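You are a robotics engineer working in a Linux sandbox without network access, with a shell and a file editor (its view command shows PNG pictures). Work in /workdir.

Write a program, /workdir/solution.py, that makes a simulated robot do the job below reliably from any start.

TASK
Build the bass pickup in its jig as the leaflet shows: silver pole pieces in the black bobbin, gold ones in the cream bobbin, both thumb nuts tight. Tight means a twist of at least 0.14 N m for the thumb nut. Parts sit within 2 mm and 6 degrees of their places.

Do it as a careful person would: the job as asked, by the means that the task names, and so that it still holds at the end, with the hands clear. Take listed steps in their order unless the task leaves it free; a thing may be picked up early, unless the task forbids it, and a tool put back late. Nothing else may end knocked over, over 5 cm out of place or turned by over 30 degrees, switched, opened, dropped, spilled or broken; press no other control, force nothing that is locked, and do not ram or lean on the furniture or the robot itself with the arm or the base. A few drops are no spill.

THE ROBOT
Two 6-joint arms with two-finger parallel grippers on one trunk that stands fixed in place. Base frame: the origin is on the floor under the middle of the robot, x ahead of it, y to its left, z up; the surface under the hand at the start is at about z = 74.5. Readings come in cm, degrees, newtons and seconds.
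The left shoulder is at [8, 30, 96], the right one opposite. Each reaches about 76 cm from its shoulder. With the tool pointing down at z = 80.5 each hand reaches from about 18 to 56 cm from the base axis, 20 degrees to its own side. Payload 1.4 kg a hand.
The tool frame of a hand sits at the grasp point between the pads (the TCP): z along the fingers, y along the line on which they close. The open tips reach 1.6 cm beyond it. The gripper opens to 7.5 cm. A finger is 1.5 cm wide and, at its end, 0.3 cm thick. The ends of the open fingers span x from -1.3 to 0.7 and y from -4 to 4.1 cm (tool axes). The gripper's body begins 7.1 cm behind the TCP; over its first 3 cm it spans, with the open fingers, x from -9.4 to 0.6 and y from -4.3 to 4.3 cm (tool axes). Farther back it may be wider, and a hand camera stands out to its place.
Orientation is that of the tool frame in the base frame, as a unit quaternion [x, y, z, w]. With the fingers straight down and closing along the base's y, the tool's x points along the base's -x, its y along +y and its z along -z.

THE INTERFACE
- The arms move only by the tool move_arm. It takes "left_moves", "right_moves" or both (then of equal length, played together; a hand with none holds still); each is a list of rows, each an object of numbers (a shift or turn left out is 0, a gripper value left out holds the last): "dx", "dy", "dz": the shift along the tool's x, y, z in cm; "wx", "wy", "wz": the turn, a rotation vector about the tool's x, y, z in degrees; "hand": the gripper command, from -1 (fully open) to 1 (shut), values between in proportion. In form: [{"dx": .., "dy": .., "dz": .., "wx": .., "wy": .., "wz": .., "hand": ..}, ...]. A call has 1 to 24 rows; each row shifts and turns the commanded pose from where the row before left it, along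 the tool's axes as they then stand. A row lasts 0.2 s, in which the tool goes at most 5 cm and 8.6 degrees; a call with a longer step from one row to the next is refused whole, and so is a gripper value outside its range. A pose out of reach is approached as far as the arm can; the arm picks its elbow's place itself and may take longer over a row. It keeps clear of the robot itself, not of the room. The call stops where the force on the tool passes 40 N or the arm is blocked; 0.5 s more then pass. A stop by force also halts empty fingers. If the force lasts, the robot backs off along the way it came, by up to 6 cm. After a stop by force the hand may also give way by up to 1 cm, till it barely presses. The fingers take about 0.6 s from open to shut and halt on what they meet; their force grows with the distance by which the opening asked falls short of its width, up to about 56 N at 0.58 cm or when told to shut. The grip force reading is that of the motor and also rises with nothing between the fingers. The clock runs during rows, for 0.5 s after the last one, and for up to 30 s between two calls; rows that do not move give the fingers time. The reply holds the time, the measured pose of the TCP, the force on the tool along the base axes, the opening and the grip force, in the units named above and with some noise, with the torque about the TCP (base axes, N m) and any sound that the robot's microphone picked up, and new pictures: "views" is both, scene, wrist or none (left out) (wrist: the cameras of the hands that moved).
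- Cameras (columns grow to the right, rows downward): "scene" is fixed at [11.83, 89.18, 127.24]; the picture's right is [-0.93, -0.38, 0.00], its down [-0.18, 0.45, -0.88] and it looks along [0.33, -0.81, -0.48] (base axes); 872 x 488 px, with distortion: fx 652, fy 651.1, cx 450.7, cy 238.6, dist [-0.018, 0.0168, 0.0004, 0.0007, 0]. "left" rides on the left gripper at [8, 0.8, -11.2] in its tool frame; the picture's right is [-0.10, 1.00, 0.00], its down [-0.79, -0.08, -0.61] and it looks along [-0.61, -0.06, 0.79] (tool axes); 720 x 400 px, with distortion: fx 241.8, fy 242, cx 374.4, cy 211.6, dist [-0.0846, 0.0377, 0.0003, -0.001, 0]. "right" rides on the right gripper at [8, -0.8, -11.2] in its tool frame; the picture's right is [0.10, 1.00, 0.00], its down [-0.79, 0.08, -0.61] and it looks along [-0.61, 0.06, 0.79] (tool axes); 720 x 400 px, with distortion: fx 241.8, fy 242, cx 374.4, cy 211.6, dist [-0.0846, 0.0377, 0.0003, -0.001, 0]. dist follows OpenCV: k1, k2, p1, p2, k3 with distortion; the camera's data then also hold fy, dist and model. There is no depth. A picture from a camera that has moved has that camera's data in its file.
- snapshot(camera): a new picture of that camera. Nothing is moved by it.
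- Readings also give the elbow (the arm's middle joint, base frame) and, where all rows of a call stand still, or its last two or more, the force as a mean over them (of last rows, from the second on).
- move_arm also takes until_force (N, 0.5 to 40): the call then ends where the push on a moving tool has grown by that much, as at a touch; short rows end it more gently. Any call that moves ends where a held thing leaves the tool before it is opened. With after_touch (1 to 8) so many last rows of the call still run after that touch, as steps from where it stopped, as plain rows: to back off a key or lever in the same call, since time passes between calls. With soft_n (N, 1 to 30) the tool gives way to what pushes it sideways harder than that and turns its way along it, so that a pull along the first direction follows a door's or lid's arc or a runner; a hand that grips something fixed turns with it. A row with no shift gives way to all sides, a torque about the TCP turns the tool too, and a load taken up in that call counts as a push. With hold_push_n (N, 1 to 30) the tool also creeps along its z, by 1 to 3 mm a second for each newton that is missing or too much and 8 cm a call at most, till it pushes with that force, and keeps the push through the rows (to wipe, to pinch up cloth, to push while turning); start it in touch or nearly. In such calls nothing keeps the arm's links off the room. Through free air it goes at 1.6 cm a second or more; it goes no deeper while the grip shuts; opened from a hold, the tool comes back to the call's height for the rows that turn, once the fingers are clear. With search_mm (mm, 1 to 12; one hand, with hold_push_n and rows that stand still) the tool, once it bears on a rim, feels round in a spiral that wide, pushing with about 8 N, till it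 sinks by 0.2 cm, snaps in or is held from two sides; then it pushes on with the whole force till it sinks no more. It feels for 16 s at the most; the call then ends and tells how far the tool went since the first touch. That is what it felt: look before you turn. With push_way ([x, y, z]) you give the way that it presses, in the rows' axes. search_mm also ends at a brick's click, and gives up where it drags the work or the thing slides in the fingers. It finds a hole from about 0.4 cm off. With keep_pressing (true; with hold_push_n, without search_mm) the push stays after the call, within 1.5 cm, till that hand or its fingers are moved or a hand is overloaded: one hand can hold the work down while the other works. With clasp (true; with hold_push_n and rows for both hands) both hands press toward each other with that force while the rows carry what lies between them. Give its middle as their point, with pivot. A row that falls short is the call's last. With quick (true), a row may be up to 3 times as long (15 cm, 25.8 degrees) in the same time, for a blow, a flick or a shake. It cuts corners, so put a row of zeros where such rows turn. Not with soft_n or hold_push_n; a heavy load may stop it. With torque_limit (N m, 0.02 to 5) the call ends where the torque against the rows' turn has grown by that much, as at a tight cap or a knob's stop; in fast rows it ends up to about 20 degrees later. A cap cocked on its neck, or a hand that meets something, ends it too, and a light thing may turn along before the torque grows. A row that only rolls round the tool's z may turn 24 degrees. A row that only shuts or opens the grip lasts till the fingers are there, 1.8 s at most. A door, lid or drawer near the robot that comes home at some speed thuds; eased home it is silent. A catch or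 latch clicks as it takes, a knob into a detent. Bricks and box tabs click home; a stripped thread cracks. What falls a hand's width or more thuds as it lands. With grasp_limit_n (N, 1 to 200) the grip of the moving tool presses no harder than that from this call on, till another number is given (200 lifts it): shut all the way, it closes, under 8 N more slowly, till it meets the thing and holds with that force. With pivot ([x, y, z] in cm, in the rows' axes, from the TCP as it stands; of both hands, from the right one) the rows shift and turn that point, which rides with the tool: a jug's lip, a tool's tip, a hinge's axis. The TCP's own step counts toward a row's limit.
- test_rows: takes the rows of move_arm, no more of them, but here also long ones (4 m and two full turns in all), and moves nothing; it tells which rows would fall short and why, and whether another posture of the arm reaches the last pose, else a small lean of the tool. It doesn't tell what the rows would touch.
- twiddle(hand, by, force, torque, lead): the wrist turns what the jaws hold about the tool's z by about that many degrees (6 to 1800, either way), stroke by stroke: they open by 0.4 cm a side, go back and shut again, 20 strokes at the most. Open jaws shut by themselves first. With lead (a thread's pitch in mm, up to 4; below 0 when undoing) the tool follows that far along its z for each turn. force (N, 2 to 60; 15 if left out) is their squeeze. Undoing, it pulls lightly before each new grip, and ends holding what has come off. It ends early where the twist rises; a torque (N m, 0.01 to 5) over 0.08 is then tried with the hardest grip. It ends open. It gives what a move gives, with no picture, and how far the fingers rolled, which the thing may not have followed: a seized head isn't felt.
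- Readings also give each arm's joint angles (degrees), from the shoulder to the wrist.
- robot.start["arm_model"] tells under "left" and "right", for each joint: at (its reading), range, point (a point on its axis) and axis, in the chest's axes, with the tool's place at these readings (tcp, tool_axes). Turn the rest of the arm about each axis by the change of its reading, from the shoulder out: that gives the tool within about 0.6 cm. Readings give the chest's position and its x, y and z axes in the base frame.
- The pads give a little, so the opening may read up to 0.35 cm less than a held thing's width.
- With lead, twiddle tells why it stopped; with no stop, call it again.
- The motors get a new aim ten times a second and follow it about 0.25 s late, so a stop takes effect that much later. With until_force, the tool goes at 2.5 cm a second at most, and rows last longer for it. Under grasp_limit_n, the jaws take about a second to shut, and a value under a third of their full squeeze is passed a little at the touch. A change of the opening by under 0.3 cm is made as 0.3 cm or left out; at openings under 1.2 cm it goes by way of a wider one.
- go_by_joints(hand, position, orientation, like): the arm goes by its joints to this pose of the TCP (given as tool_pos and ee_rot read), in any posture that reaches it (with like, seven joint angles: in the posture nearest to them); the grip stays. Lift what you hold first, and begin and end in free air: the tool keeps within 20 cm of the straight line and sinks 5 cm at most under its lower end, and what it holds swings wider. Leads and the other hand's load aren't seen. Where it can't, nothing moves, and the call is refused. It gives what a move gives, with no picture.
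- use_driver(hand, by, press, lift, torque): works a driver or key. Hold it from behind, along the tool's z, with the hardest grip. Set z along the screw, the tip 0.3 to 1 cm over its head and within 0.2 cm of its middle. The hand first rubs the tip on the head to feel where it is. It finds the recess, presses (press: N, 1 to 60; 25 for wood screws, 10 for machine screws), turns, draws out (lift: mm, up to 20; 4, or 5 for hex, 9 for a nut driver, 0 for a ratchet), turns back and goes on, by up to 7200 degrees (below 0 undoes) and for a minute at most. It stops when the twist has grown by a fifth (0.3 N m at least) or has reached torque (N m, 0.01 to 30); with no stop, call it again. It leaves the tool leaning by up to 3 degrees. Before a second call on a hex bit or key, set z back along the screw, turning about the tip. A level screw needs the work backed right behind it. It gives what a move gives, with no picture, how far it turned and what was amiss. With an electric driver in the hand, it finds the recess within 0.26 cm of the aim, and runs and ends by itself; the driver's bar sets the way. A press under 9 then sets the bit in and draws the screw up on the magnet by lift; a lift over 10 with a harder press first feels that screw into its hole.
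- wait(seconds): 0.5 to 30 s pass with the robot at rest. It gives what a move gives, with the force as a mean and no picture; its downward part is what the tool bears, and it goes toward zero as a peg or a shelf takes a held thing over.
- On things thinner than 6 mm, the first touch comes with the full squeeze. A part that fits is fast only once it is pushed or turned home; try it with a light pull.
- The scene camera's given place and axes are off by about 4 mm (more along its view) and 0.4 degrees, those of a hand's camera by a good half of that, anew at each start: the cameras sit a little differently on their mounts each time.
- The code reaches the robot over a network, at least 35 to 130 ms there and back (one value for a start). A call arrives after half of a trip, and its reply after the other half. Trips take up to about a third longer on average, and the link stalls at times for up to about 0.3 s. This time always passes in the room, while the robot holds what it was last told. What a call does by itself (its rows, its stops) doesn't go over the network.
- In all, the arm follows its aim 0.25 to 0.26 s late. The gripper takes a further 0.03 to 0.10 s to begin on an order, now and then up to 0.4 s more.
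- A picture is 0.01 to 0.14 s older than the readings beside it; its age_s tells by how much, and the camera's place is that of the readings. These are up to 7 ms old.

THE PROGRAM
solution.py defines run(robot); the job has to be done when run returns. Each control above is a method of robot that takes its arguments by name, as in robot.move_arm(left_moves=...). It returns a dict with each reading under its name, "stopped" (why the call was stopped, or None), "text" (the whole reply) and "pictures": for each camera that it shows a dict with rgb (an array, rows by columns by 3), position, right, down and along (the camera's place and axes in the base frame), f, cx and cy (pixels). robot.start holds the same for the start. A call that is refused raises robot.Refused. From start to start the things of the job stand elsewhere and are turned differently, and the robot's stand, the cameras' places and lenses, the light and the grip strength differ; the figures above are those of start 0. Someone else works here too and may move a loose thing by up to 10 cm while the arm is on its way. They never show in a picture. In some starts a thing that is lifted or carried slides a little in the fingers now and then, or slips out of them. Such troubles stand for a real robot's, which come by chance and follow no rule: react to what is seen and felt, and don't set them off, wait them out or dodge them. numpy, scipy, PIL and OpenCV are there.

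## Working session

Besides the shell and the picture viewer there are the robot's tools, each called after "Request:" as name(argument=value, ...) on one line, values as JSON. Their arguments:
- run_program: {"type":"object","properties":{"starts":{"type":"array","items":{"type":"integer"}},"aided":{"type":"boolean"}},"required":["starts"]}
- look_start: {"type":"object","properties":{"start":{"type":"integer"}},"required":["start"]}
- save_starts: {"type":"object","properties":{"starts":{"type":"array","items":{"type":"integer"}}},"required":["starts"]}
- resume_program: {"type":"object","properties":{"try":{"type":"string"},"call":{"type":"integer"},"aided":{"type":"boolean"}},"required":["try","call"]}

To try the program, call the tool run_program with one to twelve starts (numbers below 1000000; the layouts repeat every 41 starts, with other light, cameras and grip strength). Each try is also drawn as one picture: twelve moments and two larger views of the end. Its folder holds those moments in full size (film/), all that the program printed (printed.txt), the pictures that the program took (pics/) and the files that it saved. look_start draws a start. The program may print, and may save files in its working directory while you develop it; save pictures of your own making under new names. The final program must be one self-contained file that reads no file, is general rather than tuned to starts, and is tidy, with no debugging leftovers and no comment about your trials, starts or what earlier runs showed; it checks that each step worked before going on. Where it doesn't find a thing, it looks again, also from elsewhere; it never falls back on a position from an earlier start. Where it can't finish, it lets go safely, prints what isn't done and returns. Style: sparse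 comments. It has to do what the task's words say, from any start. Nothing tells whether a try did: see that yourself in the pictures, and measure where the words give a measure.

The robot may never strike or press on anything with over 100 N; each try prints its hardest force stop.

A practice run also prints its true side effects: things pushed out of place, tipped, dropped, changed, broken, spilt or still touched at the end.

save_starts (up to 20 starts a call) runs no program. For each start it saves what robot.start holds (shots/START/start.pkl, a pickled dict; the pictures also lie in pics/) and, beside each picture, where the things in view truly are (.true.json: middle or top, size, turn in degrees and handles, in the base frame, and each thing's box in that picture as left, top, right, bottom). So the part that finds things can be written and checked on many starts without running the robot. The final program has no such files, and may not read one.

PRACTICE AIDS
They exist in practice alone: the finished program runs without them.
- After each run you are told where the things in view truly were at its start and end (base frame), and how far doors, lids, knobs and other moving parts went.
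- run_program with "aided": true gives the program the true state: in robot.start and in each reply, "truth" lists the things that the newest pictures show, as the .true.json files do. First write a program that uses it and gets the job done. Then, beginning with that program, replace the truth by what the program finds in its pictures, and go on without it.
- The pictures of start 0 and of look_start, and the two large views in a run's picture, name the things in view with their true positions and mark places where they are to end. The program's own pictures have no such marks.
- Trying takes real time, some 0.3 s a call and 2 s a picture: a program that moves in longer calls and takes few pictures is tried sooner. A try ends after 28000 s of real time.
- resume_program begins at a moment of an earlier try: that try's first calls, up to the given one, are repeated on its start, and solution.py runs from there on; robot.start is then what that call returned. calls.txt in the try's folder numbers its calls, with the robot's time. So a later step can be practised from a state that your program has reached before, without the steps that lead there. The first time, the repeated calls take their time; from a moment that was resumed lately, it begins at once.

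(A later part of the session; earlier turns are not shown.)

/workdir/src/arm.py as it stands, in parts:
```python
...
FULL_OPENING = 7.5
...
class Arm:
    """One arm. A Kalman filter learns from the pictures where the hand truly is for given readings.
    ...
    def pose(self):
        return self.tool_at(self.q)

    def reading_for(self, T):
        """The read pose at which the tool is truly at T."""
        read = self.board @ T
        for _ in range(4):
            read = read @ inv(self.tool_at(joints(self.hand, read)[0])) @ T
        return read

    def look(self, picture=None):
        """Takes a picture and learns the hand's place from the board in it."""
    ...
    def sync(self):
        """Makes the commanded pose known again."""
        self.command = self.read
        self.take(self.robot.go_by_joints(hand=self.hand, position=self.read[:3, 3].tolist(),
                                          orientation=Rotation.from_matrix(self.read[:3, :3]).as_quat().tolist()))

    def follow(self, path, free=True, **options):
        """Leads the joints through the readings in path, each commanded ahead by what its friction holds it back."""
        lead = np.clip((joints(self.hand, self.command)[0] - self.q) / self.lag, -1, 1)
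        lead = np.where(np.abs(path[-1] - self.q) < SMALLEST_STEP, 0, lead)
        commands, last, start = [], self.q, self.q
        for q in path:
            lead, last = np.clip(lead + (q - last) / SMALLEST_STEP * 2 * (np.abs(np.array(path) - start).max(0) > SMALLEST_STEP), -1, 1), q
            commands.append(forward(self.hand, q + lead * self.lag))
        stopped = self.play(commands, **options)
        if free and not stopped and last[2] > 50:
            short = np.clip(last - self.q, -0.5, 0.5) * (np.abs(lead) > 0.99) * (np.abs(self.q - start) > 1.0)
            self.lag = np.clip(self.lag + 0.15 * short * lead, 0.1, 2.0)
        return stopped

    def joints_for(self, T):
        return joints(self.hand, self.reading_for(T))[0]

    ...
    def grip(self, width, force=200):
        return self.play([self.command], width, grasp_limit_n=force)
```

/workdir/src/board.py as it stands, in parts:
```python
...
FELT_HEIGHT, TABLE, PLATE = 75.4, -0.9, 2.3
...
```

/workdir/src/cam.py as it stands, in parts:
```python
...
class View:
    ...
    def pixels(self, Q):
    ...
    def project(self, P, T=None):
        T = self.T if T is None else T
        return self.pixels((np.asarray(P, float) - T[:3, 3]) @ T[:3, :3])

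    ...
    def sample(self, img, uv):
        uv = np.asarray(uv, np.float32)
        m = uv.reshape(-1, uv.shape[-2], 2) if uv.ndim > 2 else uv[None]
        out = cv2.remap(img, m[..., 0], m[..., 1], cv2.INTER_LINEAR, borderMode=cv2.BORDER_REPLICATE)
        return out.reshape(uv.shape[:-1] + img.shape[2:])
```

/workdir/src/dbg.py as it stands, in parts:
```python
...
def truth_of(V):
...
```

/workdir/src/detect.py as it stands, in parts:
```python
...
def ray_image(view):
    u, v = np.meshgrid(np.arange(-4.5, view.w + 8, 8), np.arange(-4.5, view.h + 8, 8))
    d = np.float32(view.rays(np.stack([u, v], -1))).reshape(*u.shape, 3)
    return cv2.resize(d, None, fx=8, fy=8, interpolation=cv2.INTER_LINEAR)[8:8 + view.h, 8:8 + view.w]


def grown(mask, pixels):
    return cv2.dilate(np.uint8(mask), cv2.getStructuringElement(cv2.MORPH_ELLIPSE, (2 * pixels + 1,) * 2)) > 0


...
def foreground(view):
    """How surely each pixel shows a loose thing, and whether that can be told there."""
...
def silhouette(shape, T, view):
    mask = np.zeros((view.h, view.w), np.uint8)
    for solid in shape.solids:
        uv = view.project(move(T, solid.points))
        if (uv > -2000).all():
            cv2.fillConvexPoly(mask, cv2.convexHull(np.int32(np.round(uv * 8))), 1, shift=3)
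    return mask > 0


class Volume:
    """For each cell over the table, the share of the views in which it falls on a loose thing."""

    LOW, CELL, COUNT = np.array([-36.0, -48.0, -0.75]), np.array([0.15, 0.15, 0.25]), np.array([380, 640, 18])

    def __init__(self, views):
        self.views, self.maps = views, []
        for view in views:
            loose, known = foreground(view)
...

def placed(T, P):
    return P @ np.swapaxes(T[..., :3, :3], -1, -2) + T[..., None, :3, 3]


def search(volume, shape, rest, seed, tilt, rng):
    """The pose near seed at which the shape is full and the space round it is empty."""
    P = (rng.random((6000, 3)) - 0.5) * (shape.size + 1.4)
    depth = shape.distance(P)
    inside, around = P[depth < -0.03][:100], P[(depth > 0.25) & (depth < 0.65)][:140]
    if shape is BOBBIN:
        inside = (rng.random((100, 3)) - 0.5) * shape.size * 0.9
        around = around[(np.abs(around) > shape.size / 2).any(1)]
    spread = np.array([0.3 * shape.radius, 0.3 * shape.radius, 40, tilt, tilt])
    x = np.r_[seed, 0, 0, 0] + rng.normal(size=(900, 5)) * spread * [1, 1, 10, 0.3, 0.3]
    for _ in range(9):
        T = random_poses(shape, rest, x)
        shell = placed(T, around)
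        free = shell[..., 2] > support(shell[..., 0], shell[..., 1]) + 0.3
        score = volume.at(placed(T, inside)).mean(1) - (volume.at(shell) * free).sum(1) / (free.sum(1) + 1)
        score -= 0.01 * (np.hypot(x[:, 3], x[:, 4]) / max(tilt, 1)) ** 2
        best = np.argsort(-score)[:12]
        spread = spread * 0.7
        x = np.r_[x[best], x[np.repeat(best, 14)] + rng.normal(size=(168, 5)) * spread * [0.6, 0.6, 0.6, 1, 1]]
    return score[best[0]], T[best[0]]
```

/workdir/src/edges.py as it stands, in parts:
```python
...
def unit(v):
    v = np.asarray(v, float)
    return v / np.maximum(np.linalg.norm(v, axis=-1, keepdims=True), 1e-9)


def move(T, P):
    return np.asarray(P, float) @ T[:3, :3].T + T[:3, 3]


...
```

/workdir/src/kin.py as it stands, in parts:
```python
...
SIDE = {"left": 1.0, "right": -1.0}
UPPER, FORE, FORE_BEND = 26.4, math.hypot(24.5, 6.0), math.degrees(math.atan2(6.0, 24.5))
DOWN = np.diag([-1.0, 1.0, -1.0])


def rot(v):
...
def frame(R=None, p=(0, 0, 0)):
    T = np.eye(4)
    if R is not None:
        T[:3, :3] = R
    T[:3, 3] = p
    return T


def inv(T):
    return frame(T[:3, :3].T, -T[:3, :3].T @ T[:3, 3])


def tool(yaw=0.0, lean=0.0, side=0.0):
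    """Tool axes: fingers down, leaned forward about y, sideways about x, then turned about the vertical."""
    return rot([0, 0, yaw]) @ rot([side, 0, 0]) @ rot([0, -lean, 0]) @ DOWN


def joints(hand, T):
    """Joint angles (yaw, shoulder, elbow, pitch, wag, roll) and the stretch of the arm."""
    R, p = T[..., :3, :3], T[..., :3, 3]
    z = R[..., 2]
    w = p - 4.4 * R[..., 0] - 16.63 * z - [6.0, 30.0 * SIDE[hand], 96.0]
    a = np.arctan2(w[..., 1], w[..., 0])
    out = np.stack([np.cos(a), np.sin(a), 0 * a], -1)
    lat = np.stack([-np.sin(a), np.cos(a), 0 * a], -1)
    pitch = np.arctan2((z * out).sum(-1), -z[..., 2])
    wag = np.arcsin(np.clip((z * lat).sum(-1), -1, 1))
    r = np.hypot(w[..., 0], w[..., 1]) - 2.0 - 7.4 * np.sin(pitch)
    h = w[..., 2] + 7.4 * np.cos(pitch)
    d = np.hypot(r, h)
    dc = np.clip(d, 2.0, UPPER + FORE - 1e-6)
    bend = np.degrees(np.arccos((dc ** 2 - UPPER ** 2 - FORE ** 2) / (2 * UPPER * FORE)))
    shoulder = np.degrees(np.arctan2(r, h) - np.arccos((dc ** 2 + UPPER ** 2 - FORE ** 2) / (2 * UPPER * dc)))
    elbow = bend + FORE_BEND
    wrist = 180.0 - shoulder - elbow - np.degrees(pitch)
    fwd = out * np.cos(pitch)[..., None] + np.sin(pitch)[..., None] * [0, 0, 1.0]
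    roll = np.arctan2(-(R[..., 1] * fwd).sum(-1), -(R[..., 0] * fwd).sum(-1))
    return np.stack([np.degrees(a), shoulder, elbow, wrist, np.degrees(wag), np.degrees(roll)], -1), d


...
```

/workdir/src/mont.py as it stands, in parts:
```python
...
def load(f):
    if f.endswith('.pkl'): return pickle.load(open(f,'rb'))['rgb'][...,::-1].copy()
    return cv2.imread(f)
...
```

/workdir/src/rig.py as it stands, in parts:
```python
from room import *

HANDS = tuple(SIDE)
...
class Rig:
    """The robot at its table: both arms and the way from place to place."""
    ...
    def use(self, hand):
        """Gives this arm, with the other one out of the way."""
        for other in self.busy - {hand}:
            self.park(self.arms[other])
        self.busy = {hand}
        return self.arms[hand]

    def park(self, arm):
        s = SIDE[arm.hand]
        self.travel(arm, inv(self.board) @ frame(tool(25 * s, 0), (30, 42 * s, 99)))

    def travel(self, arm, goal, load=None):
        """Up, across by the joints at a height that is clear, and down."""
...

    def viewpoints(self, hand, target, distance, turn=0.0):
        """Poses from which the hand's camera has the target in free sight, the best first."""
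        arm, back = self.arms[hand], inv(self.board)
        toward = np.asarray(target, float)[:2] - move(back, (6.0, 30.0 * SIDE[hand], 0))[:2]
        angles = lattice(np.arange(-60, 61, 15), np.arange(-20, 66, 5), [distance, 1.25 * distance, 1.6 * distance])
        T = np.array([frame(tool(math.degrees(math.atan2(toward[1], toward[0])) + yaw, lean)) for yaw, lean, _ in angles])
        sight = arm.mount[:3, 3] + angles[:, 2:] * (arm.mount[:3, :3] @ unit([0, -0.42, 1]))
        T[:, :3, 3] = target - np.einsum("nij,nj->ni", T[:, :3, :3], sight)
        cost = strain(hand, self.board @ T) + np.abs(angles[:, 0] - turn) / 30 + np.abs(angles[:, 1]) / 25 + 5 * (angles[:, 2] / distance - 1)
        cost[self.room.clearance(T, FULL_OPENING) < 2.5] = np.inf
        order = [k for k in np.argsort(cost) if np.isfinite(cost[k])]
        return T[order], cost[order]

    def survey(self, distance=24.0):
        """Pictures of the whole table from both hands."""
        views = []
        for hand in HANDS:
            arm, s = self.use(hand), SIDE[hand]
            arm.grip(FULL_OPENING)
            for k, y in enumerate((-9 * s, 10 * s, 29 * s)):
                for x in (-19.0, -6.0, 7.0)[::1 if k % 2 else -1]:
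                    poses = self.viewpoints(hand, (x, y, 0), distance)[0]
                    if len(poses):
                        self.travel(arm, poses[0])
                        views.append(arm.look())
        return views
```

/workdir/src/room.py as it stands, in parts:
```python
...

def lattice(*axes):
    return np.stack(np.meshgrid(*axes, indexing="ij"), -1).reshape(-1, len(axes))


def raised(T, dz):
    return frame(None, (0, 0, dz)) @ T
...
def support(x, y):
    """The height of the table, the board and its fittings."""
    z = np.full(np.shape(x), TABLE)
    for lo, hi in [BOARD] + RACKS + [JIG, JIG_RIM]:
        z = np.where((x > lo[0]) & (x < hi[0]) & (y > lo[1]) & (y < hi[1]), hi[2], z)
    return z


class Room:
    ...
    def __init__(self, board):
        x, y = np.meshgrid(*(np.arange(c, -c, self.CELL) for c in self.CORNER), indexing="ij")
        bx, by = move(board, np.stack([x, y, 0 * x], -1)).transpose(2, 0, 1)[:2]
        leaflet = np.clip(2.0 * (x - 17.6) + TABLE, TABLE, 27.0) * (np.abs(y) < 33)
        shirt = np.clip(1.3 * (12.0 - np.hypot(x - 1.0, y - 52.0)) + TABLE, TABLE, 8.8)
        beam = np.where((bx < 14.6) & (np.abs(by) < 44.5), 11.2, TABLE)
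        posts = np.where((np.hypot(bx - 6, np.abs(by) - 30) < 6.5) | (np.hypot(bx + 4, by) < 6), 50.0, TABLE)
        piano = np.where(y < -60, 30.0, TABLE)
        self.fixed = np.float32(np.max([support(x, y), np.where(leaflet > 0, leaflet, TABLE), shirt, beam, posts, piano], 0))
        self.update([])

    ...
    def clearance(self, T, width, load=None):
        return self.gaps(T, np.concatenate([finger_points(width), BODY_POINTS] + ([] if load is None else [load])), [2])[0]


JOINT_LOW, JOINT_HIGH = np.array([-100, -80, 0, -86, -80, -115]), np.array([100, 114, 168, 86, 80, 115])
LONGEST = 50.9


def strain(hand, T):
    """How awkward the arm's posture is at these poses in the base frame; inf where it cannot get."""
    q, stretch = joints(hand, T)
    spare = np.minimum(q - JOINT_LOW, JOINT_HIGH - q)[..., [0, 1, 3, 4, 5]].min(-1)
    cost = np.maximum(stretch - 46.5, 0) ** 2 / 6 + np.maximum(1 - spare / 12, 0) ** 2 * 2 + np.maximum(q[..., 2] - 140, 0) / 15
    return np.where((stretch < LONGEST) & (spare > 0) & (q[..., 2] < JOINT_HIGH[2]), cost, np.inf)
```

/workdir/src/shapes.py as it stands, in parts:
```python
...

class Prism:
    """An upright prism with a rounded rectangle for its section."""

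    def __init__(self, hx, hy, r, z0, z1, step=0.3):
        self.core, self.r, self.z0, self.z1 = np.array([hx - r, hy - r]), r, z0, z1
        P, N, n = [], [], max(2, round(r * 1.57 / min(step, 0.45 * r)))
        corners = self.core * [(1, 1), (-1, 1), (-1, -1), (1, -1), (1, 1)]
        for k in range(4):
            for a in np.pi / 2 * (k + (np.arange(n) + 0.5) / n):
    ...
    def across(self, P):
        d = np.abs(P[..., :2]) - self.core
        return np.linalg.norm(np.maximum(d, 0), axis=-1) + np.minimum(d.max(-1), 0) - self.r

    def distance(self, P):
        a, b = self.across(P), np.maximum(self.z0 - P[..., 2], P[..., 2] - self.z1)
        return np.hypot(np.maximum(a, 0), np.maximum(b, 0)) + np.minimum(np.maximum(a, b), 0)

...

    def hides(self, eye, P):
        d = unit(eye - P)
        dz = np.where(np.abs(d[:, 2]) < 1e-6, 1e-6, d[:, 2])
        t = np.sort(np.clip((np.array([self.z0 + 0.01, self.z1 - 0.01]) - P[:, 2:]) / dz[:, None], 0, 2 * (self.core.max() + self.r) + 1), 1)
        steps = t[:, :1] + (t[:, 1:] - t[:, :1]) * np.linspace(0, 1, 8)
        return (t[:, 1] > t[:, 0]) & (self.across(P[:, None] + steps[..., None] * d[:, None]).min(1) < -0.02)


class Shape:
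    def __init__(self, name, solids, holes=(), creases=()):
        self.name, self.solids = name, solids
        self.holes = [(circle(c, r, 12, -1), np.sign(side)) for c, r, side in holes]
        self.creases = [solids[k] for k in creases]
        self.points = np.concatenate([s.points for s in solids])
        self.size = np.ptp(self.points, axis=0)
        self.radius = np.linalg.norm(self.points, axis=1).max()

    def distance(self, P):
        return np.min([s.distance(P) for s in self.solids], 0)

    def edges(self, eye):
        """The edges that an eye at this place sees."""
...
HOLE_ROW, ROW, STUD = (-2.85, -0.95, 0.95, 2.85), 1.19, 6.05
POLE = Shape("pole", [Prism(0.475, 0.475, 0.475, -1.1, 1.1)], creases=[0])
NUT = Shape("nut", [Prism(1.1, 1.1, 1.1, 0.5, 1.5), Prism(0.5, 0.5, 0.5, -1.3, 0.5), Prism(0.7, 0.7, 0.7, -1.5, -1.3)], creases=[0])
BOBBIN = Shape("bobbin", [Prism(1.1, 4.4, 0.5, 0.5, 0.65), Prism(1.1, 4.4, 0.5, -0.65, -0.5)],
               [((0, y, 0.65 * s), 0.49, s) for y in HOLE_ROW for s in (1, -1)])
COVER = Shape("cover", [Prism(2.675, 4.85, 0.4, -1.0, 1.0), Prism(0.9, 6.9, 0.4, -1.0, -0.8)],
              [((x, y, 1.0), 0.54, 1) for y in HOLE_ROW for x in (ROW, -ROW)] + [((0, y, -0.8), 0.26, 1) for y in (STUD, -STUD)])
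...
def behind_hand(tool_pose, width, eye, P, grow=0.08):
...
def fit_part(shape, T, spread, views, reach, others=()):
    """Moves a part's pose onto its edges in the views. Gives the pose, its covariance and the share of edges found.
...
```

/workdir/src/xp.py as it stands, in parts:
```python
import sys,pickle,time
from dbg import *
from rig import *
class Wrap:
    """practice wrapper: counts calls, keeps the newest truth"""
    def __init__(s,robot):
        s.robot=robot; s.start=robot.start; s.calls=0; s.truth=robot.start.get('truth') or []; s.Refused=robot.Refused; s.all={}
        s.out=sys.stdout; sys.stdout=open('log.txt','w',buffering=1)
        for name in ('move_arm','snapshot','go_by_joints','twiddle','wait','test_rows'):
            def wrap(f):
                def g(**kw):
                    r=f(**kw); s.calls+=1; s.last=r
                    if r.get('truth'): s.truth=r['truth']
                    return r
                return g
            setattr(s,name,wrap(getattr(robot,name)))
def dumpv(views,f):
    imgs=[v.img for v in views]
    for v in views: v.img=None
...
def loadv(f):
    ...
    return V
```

View /workdir/tmp/m.png

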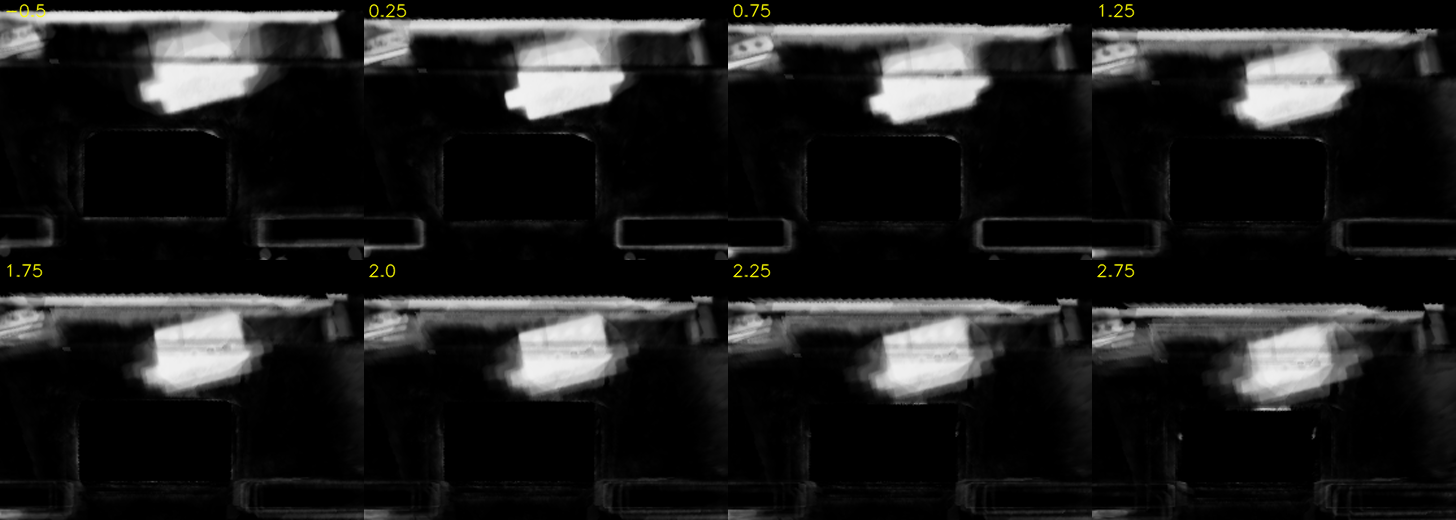

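```bash
cd /workdir; python3 - <<'E'
s=open('src/detect.py').read()
s=s[:s.index("class Volume:")]
s+='''def placed(T, P):
    return P @ np.swapaxes(T[..., :3, :3], -1, -2) + T[..., None, :3, 3]


def resting(shape, rest, x):
    """Poses at x, y, heading and tilt (two angles), each let down until it touches."""
    T = np.tile(np.eye(4), (len(x), 1, 1))
    turn = Rotation.from_rotvec(x[:, 2:3] * [0, 0, 1], True) * Rotation.from_rotvec(np.c_[x[:, 3:], 0 * x[:, 0]], True)
    T[:, :3, :3], T[:, :2, 3] = turn.as_matrix() @ rest, x[:, :2]
    P = placed(T, shape.points)
    T[:, 2, 3] = (support(P[..., 0], P[..., 1]) - P[..., 2]).max(1)
    return T


class Evidence:
    """What the views show of loose things that are not yet accounted for."""

    def __init__(self, views):
        self.views, self.maps = views, []
        for view in views:
            loose, known = foreground(view)
            near = np.minimum((25 * ray_image(view)[..., 2] / view.T[2, 3]) ** 2, 1)
            near[[0, -1]], near[:, [0, -1]] = 0, 0
            self.maps.append(np.float32(np.dstack([loose * known * near, known * near])))

    def explain(self, shape, T):
        for view, loose in zip(self.views, self.maps):
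            loose[grown(silhouette(shape, T, view), 2)] = 0

    def at(self, k, P):
        view = self.views[k]
        return view.sample(self.maps[k], view.pixels(np.float32(P - view.T[:3, 3]) @ np.float32(view.T[:3, :3])))

    def peaks(self, height, radius, count):
        """Places where a thing of this size may lie."""
        cell = max(0.2, radius / 4)
        x, y = np.meshgrid(np.arange(-36, 18, cell), np.arange(-48, 48, cell))
        P = np.dstack([x, y, support(x, y) + height])
        sums = sum(self.at(k, P) for k in range(len(self.views)))
        layer = sums[..., 0] / (sums[..., 1] + 0.3) * (P[..., 2] < height + 1)
        size = radius / cell
        blob = cv2.GaussianBlur(layer, (0, 0), 0.6 * size) - 0.8 * cv2.GaussianBlur(layer, (0, 0), 2 * size)
        top = (blob == cv2.dilate(blob, np.ones((int(3 * size) | 1,) * 2))) & (blob > 0.08) & (x < 16.8) & (np.hypot(x - 1, y - 52) > 12)
        return P[top][np.argsort(-blob[top])[:count], :2]

    def best_views(self, centre, count):
        around = centre + lattice([-1, 0, 1], [-1, 0, 1], [0])
        worth = np.array([(self.at(k, around)[:, 1].mean() + 0.02) * unit(view.T[:3, 3] - centre)[2] * in_sight(view, around).mean()
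                          for k, view in enumerate(self.views)])
        return [k for k in np.argsort(-worth)[:count] if worth[k] > 0]

    def cover(self, shape, T, chosen):
        """For poses T, the loose and the judged area inside the silhouettes, by surface sample."""
        P, N, sums = placed(T, shape.skin[:, :3]), shape.skin[:, 3:] @ np.swapaxes(T[:, :3, :3], 1, 2), 0
        for k in chosen:
            facing = (N * unit(self.views[k].T[:3, 3] - P)).sum(-1)
            sums = sums + self.at(k, P) * np.maximum(facing, 0)[..., None]
        return sums

    def search(self, shape, rest, tilt, seed, rng):
        """The pose near seed whose silhouettes cover the most; gives its score, how full they are, and the pose."""
        chosen = self.best_views(np.r_[seed, 0.5], 7)
        if not chosen:
            return 0.0, 0.0, None
        spread = np.array([0.3 * shape.radius, 0.3 * shape.radius, 25, tilt, tilt])
        x = np.r_[seed, 0, 0, 0] + rng.normal(size=(300, 5)) * spread * [1, 1, 15, 0.3, 0.3]
        for _ in range(9):
            T = resting(shape, rest, x)
            sums = self.cover(shape, T, chosen)
            if shape is POLE and tilt == 0:
                # The side of a silver pole mirrors what it stands on, so it counts only if it shows.
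                side = np.abs(shape.skin[:, 5]) < 0.5 * np.abs(shape.skin[:, 3:]).max(1)
                sums[:, side] *= ((sums[:, side] @ [1, -0.45]).sum(1) > 0)[:, None, None]
            loose, judged = sums.sum(1).T
            score = (loose - 0.45 * judged) * (1 - 0.01 * (np.hypot(x[:, 3], x[:, 4]) / max(tilt, 1)) ** 2)
            best = np.argsort(-score)[:8]
            spread = spread * 0.7
            x = np.r_[x[best], x[np.repeat(best, 10)] + rng.normal(size=(80, 5)) * spread]
        return score[best[0]], loose[best[0]] / (judged[best[0]] + 1e-6), T[best[0]]


def in_sight(view, P):
    uv = view.project(P)
    seen = (uv > 2).all(1) & (uv < [view.w - 3, view.h - 3]).all(1)
    for tool_pose, width in view.hands:
        seen &= ~behind_hand(tool_pose, width, view.T[:3, 3], P)
    return seen
'''
open('src/detect.py','w').write(s)
s=open('src/shapes.py').read()
s=s.replace('''    def hides(self, eye, P):''','''    def skin(self, step):
        """Points of the surface, each with its outward normal times its share of the area."""
        half, height = self.core + self.r, self.z1 - self.z0
        n = np.maximum(np.round(2 * half / step), 3)
        cap = lattice(*((np.arange(k) + 0.5) / k * 2 * h - h for k, h in zip(n, half)))
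        cap = cap[self.across(cap) < 0]
        area = (4 * half.prod() - (4 - np.pi) * self.r ** 2) / len(cap)
        rows = [(*p, z, 0, 0, s * area) for p in cap for z, s in ((self.z0, -1), (self.z1, 1))]
        gap = np.linalg.norm(np.roll(self.rim, 1, 0) - np.roll(self.rim, -1, 0), axis=1) / 2
        along, levels = np.cumsum(gap), max(1, round(height / step))
        count = max(8, round(along[-1] / step))
        for level in range(levels):
            for k in np.searchsorted(along, (np.arange(count) + 0.25 + level % 2 / 2) / count * along[-1]):
                rows.append((*self.rim[k, :2], self.z0 + (level + 0.5) / levels * height, *self.normal[k] * along[-1] * height / count / levels))
        return np.array(rows)

    def hides(self, eye, P):''')
s=s.replace("def __init__(self, name, solids, holes=(), creases=()):","def __init__(self, name, solids, holes=(), creases=(), bulk=None):")
s=s.replace('''        self.radius = np.linalg.norm(self.points, axis=1).max()
''','''        self.radius = np.linalg.norm(self.points, axis=1).max()
        self.bulk = bulk or solids
        skins = [s.skin(0.3 + 0.08 * self.radius) for s in self.bulk]
        self.skin = np.concatenate([P[np.all([o is s or o.distance(P[:, :3]) > 0.01 for o in self.bulk] if len(skins) == 1 else
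                                             [(o.distance(P[:, :3]) > 0.01) | (o is s) for o in self.bulk], 0) + np.zeros(len(P), bool)] for s, P in zip(self.bulk, skins)])
''')
s=s.replace('''[((0, y, 0.65 * s), 0.49, s) for y in HOLE_ROW for s in (1, -1)])''','''[((0, y, 0.65 * s), 0.49, s) for y in HOLE_ROW for s in (1, -1)], bulk=[Prism(1.1, 4.4, 0.5, -0.65, 0.65)])''')
s=s.replace('''class Prism:''','''def lattice(*axes):
    return np.stack(np.meshgrid(*axes, indexing="ij"), -1).reshape(-1, len(axes))


class Prism:''')
s=s.replace('''        skins = [s.skin(0.3 + 0.08 * self.radius) for s in self.bulk]
        self.skin = np.concatenate([P[np.all([o is s or o.distance(P[:, :3]) > 0.01 for o in self.bulk] if len(skins) == 1 else
                                             [(o.distance(P[:, :3]) > 0.01) | (o is s) for o in self.bulk], 0) + np.zeros(len(P), bool)] for s, P in zip(self.bulk, skins)])
''','''        skin = np.concatenate([s.skin(0.3 + 0.08 * self.radius) for s in self.bulk])
        self.skin = skin[np.min([s.distance(skin[:, :3] + 0.05 * unit(skin[:, 3:])) for s in self.bulk], 0) > 0]
''')
open('src/shapes.py','w').write(s)
s=open('src/room.py').read()
s=s.replace('''def lattice(*axes):
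    return np.stack(np.meshgrid(*axes, indexing="ij"), -1).reshape(-1, len(axes))


''','')
open('src/room.py','w').write(s)
s=open('src/detect.py').read()
s=s.replace("    for solid in shape.solids:\n        uv","    for solid in shape.bulk:\n        uv")
open('src/detect.py','w').write(s)
E
cat > tmp/a.py <<'E'
import sys; sys.path.insert(0,'/workdir/src')
from xp import *
from detect import *
s=int(sys.argv[1]); V=loadv(f'runs/026_start{s}/survey.pkl'); TR=truth_of(V)
t=time.time(); ev=Evidence(V); print([len(x.skin) for x in (COVER,BOBBIN,NUT,POLE)])
rng=np.random.default_rng(0); I=np.eye(3); S=rot([0,90,0])
tl=lambda T:np.degrees(np.arccos(min(T[2,2],1)))
for shape,rests,n,keep in ((COVER,[(I,1.2,2.5,4)],3,1),(BOBBIN,[(I,.9,1.2,10),(S,1.2,1.2,5)],6,2),(NUT,[(S,1.1,.9,15),(I,2.3,.9,0)],5,2),(POLE,[(I,2.15,.45,0),(S,.5,.55,5)],14,8)):
    C=[]
    for rest,h,r,tilt in rests:
        for seed in ev.peaks(h,r,n):
            C.append(ev.search(shape,rest,tilt,seed,rng))
    C.sort(key=lambda c:-c[0]); got=[]; kept=[]
    for sc,full,T in C:
        if T is None or any(np.linalg.norm(T[:3,3]-G[:3,3])<.3 and abs(T[:3,2]@G[:3,2])>.9 for G in got): continue
        got.append(T)
        vs=[V[k] for k in ev.best_views(T[:3,3],6)]
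        T2,cov,sh=fit_part(shape,T,np.diag([5,5,8,.3,.3,.15])**2,vs,.45)
        c=min([x for x in TR if x[0] is shape],key=lambda x:np.linalg.norm(x[1]-T[:3,3]))
        ok=np.linalg.norm(c[1]-T[:3,3])<1.2
        print(shape.name,'%.1f full %.2f share %.2f'%(sc,full,sh),T[:3,3],'tilt %.0f %.0f'%(tl(T),tl(T2)),*(('err',T[:3,3]-c[1],T2[:3,3]-c[1],c[2]) if ok else ()))
        if sh>.3: kept.append(T2)
        if len(got)>keep*1.5+2: break
    for T in kept: ev.explain(shape,T)
print(time.time()-t)
E
python3 tmp/a.py 40
```

```text
[272, 142, 122, 66]
cover 89.4 full 0.92 share 0.46 [10.79 -5.18  1.17] tilt 3 0 err [-0.21  0.02  0.17] [-0.07  0.03  0.11] 0
cover 11.4 full 0.63 share 0.18 [16.7  16.37  0.85] tilt 3 4
cover -6.2 full 0.41 share 0.10 [-13.53  21.15   1.38] tilt 6 5
bobbin 35.7 full 0.90 share 0.54 [-15.82  20.41   0.35] tilt 7 8 err [-0.02  0.01  0.05] [ 0.01  0.03 -0.  ] 8
bobbin 26.5 full 0.84 share 0.21 [-15.84  20.11   0.77] tilt 93 101 err [-0.04 -0.29  0.47] [-0.   -0.22  0.31] 8
bobbin 11.4 full 0.94 share 0.02 [-37.62  12.49   0.32] tilt 86 87
bobbin 11.2 full 0.94 share 0.08 [-36.55 -14.12   0.7 ] tilt 13 14
bobbin 10.7 full 0.96 share 0.09 [-36.8  -3.    0.1] tilt 5 3
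bobbin 10.0 full 0.96 share 0.09 [-36.49  -2.81   0.35] tilt 95 95
nut 11.7 full 0.93 share 0.38 [-16.88  -4.33   0.1 ] tilt 81 81 err [ 0.02  0.07 -0.  ] [ 0.03  0.06 -0.08] 80
nut 6.3 full 0.89 share 0.39 [ -3.31 -29.98   1.15] tilt 92 86 err [-0.01  0.12  0.05] [-0.04 -0.   -0.02] 90
nut 6.3 full 0.70 share 0.16 [-17.19  -4.01   0.6 ] tilt 0 5 err [-0.29  0.39  0.5 ] [-0.25  0.2   0.65] 80
nut 4.2 full 0.96 share 0.03 [-36.59   8.31   0.6 ] tilt 0 0
nut 4.2 full 0.96 share 0.03 [-37.44   9.01   0.13] tilt 83 83
nut 4.0 full 0.96 share 0.00 [-36.56  -3.28   0.6 ] tilt 0 0
pole 3.9 full 0.95 share 0.49 [-10.18 -23.92   1.1 ] tilt 0 1 err [ 0.02 -0.02  0.  ] [-0.01 -0.01 -0.08] 0
pole 2.9 full 0.94 share 0.48 [-12.58 -26.36   1.1 ] tilt 0 2 err [0.02 0.04 0.  ] [-0.03 -0.05 -0.1 ] 0
pole 2.4 full 0.83 share 0.49 [-13.24 -17.33   1.1 ] tilt 0 1 err [ 0.06 -0.03  0.  ] [ 0.   -0.01 -0.1 ] 0
pole 2.1 full 0.95 share 0.45 [-11.62   7.28   1.1 ] tilt 0 2 err [-0.02 -0.02  0.  ] [ 0.02  0.04 -0.13] 0
pole 1.8 full 0.66 share 0.16 [-10.11 -24.17   0.69] tilt 102 102 err [ 0.09 -0.27 -0.41] [ 0.08 -0.49 -0.34] 0
pole 1.8 full 0.64 share 0.31 [-8.13 18.64  1.01] tilt 95 96 err [ 0.37  0.04 -0.09] [ 0.48  0.16 -0.33] 0
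pole 1.7 full 0.69 share 0.24 [-12.59 -26.84   0.64] tilt 80 79 err [ 0.01 -0.44 -0.46] [-0.01 -0.53 -0.36] 0
pole 1.6 full 0.63 share 0.38 [-8.37 18.65  1.1 ] tilt 0 2 err [0.13 0.05 0.  ] [ 0.02  0.04 -0.11] 0
pole 1.5 full 0.87 share 0.60 [-17.23  37.78   0.2 ] tilt 0 3 err [-0.03  0.08  0.  ] [-0.02  0.06 -0.03] 0
pole 1.5 full 0.96 share 0.28 [-36.26   8.55  -0.4 ] tilt 92 93
pole 1.5 full 0.96 share 0.14 [-36.27  -2.64  -0.43] tilt 89 89
pole 1.4 full 0.96 share 0.14 [-36.22  -1.76  -0.39] tilt 88 89
pole 1.4 full 0.96 share 0.13 [-36.3   -4.33  -0.43] tilt 89 89
pole 1.4 full 0.96 share 0.28 [-36.34   9.68  -0.41] tilt 91 92
pole 1.4 full 0.96 share 0.13 [-36.31  -5.05  -0.42] tilt 89 88
12.211611270904541
```

```bash
cd /workdir; python3 - <<'E'
s=open('src/kin.py').read()
s=s.replace("dc = np.clip(d, 2.0, UPPER + FORE - 1e-6)","dc = np.clip(d, 2.0, LONGEST + 0.2)")
s=s.replace("DOWN = np.diag([-1.0, 1.0, -1.0])","DOWN = np.diag([-1.0, 1.0, -1.0])\nJOINT_LOW, JOINT_HIGH = np.array([-100, -80, 0, -86, -80, -115]), np.array([100, 114, 168, 86, 80, 115])\nLONGEST = 50.9")
open('src/kin.py','w').write(s)
s=open('src/room.py').read()
s=s.replace('''JOINT_LOW, JOINT_HIGH = np.array([-100, -80, 0, -86, -80, -115]), np.array([100, 114, 168, 86, 80, 115])
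LONGEST = 50.9


''','')
s=s.replace("piano = np.where(y < -60, 30.0, TABLE)","piano = np.where((y < -58) & (x > -6), 30.0, TABLE)")
open('src/room.py','w').write(s)
s=open('src/arm.py').read()
s=s.replace("        return joints(self.hand, self.reading_for(T))[0]","        return np.clip(joints(self.hand, self.reading_for(T))[0], JOINT_LOW - 1, JOINT_HIGH + 1)")
s=s.replace('''        if free and not stopped and last[2] > 50:''','''        if free and not stopped and np.abs(last - self.q).max() > 4:
            self.sync()
            return "the arm fell short"
        if free and not stopped and last[2] > 50:''')
open('src/arm.py','w').write(s)
s=open('src/rig.py').read()
s=s.replace("from room import *","from detect import *")
s=s.replace("frame(tool(25 * s, 0), (30, 42 * s, 99))","frame(tool(40 * s, 0), (23, 44 * s, 99))")
a=s.index("    def viewpoints(")
s=s[:a]+'''    def viewpoints(self, hand, target, distance, turn=0.0):
        """Poses from which the hand's camera has the target in free sight, the best first."""
        arm, back = self.arms[hand], inv(self.board)
        toward = np.asarray(target, float)[:2] - move(back, (6.0, 30.0 * SIDE[hand], 0))[:2]
        yaw, lean, far, row = lattice(np.arange(-60, 61, 15), np.arange(-20, 66, 5), [1, 1.2, 1.45, 1.75], [-0.3, -0.42, -0.55]).T
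        T = np.tile(np.eye(4), (len(yaw), 1, 1))
        T[:, :3, :3] = Rotation.from_euler("ZY", np.c_[math.degrees(math.atan2(toward[1], toward[0])) + yaw, -lean], True).as_matrix() @ DOWN
        sight = np.einsum("nij,nj->ni", T[:, :3, :3] @ arm.mount[:3, :3], unit(np.c_[0 * row, row, 1 + 0 * row]))
        T[:, :3, 3] = target - distance * far[:, None] * sight - T[:, :3, :3] @ arm.mount[:3, 3]
        cost = 0.3 * strain(hand, self.board @ T) + np.abs(yaw - turn) / 30 + 6 * (1 + sight[:, 2]) + 2.5 * (far - 1) + 3 * np.abs(row + 0.42)
        cost[self.room.clearance(T, FULL_OPENING) < 2.5] = np.inf
        order = [k for k in np.argsort(cost) if np.isfinite(cost[k])]
        return T[order], cost[order]

    def survey(self, distance=24.0):
        """Pictures of the whole table from both hands."""
        targets = [(x, y, 0) for k, y in enumerate((-32, -16, 0, 16, 32)) for x in (-20, -7, 6)[::1 if k % 2 else -1]]
        options = {hand: [self.viewpoints(hand, target, distance) for target in targets] for hand in HANDS}
        costs = {hand: np.array([cost[0] if len(cost) else np.inf for _, cost in options[hand]]) for hand in HANDS}
        views = []
        for hand in HANDS:
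            arm = self.use(hand)
            arm.grip(FULL_OPENING)
            for k in np.flatnonzero(costs[hand] < np.minimum(*costs.values()) + 1.5)[::int(SIDE[hand])]:
                self.travel(arm, options[hand][k][0][0])
                views.append(arm.look())
        return views
'''
open('src/rig.py','w').write(s)
E
cat > tmp/a.py <<'E'
import sys; sys.path.insert(0,'/workdir/src')
from xp import *
class Fake:
    def __init__(s,i): s.start=pickle.load(open(f'/workdir/shots/{i}/start.pkl','rb'))
Arm.sync=lambda s:None
for i in (25,1,8):
    g=Rig(Fake(i))
    for x in (-20,-7,6):
        row=''
        for y in (-32,-16,0,16,32):
            for h in HANDS:
                T,c=g.viewpoints(h,(x,y,0),24.)
                if len(c):
                    e=move(T[0],g.arms[h].mount[:3,3]); d=e-(x,y,0); row+='%.1f/%2.0f/%2.0f '%(c[0],np.linalg.norm(d),np.degrees(np.arccos(unit(d)[2])))
                else: row+='   --     '
            row+='| '
        print(row)
    print([g.arms[h].joints_for(inv(g.board) @ frame(tool(40 * s, 0), (23, 44 * s, 99))) for h,s in SIDE.items()])
E
python3 tmp/a.py
```

```text
3.5/29/60 0.1/24/10 | 1.8/24/45 0.2/24/15 | 0.8/24/30 0.8/24/30 | 0.2/24/15 1.8/24/45 | 0.2/24/10 3.5/29/60 | 
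4.6/35/65 1.0/24/30 | 3.0/24/60 1.1/24/35 | 1.8/24/45 1.8/24/45 | 1.1/24/35 3.0/24/60 | 1.0/24/30 4.6/35/65 | 
5.8/42/70 2.3/24/50 | 4.4/35/60 2.5/24/55 | 3.2/24/60 3.2/24/60 | 2.5/24/55 4.4/35/60 | 2.3/24/50 5.8/42/70 | 
[array([ 39.71,  -1.17, 103.33,  77.55,  -1.46,   0.26]), array([-39.64,  -2.88, 104.43,  76.75,   0.33,  -2.72])]
5.3/42/65 0.0/24/ 2 | 2.6/29/50 0.0/24/ 2 | 1.7/24/40 0.0/24/ 5 | 1.4/24/40 0.5/24/20 | 1.7/24/40 1.8/24/45 | 
5.7/35/70 0.0/24/ 2 | 4.0/29/65 0.0/24/ 5 | 3.2/24/60 0.1/24/10 | 3.0/24/60 0.8/24/30 | 3.2/24/60 2.3/24/50 | 
6.4/42/75 0.2/24/15 | 5.5/42/65 0.3/24/15 | 5.0/35/65 0.7/24/25 | 4.7/35/65 1.6/24/40 | 5.1/42/60 3.1/24/60 | 
[array([ 39.82,   0.41, 102.36,  78.87,  -1.52,  -0.21]), array([-39.89,  -1.02, 103.72,  77.47,   1.43,  -2.28])]
1.1/24/35 0.0/24/ 1 | 0.2/24/15 0.1/24/10 | 0.0/24/ 1 1.0/24/30 | 0.0/24/ 1 2.5/24/55 | 0.0/24/ 5 4.6/35/65 | 
1.7/24/45 0.2/24/15 | 0.7/24/25 0.6/24/25 | 0.2/24/15 1.7/24/40 | 0.1/24/10 3.4/24/60 | 0.2/24/15 5.2/35/70 | 
2.8/24/55 1.0/24/30 | 1.7/24/40 1.5/24/40 | 1.1/24/35 2.7/24/55 | 0.8/24/30 4.4/35/60 | 1.1/24/35 6.0/42/70 | 
[array([ 37.72,  -3.74, 105.53,  75.62,   0.62,   1.47]), array([-39.61,   0.09, 102.07,  78.98,  -1.09,  -1.99])]
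```

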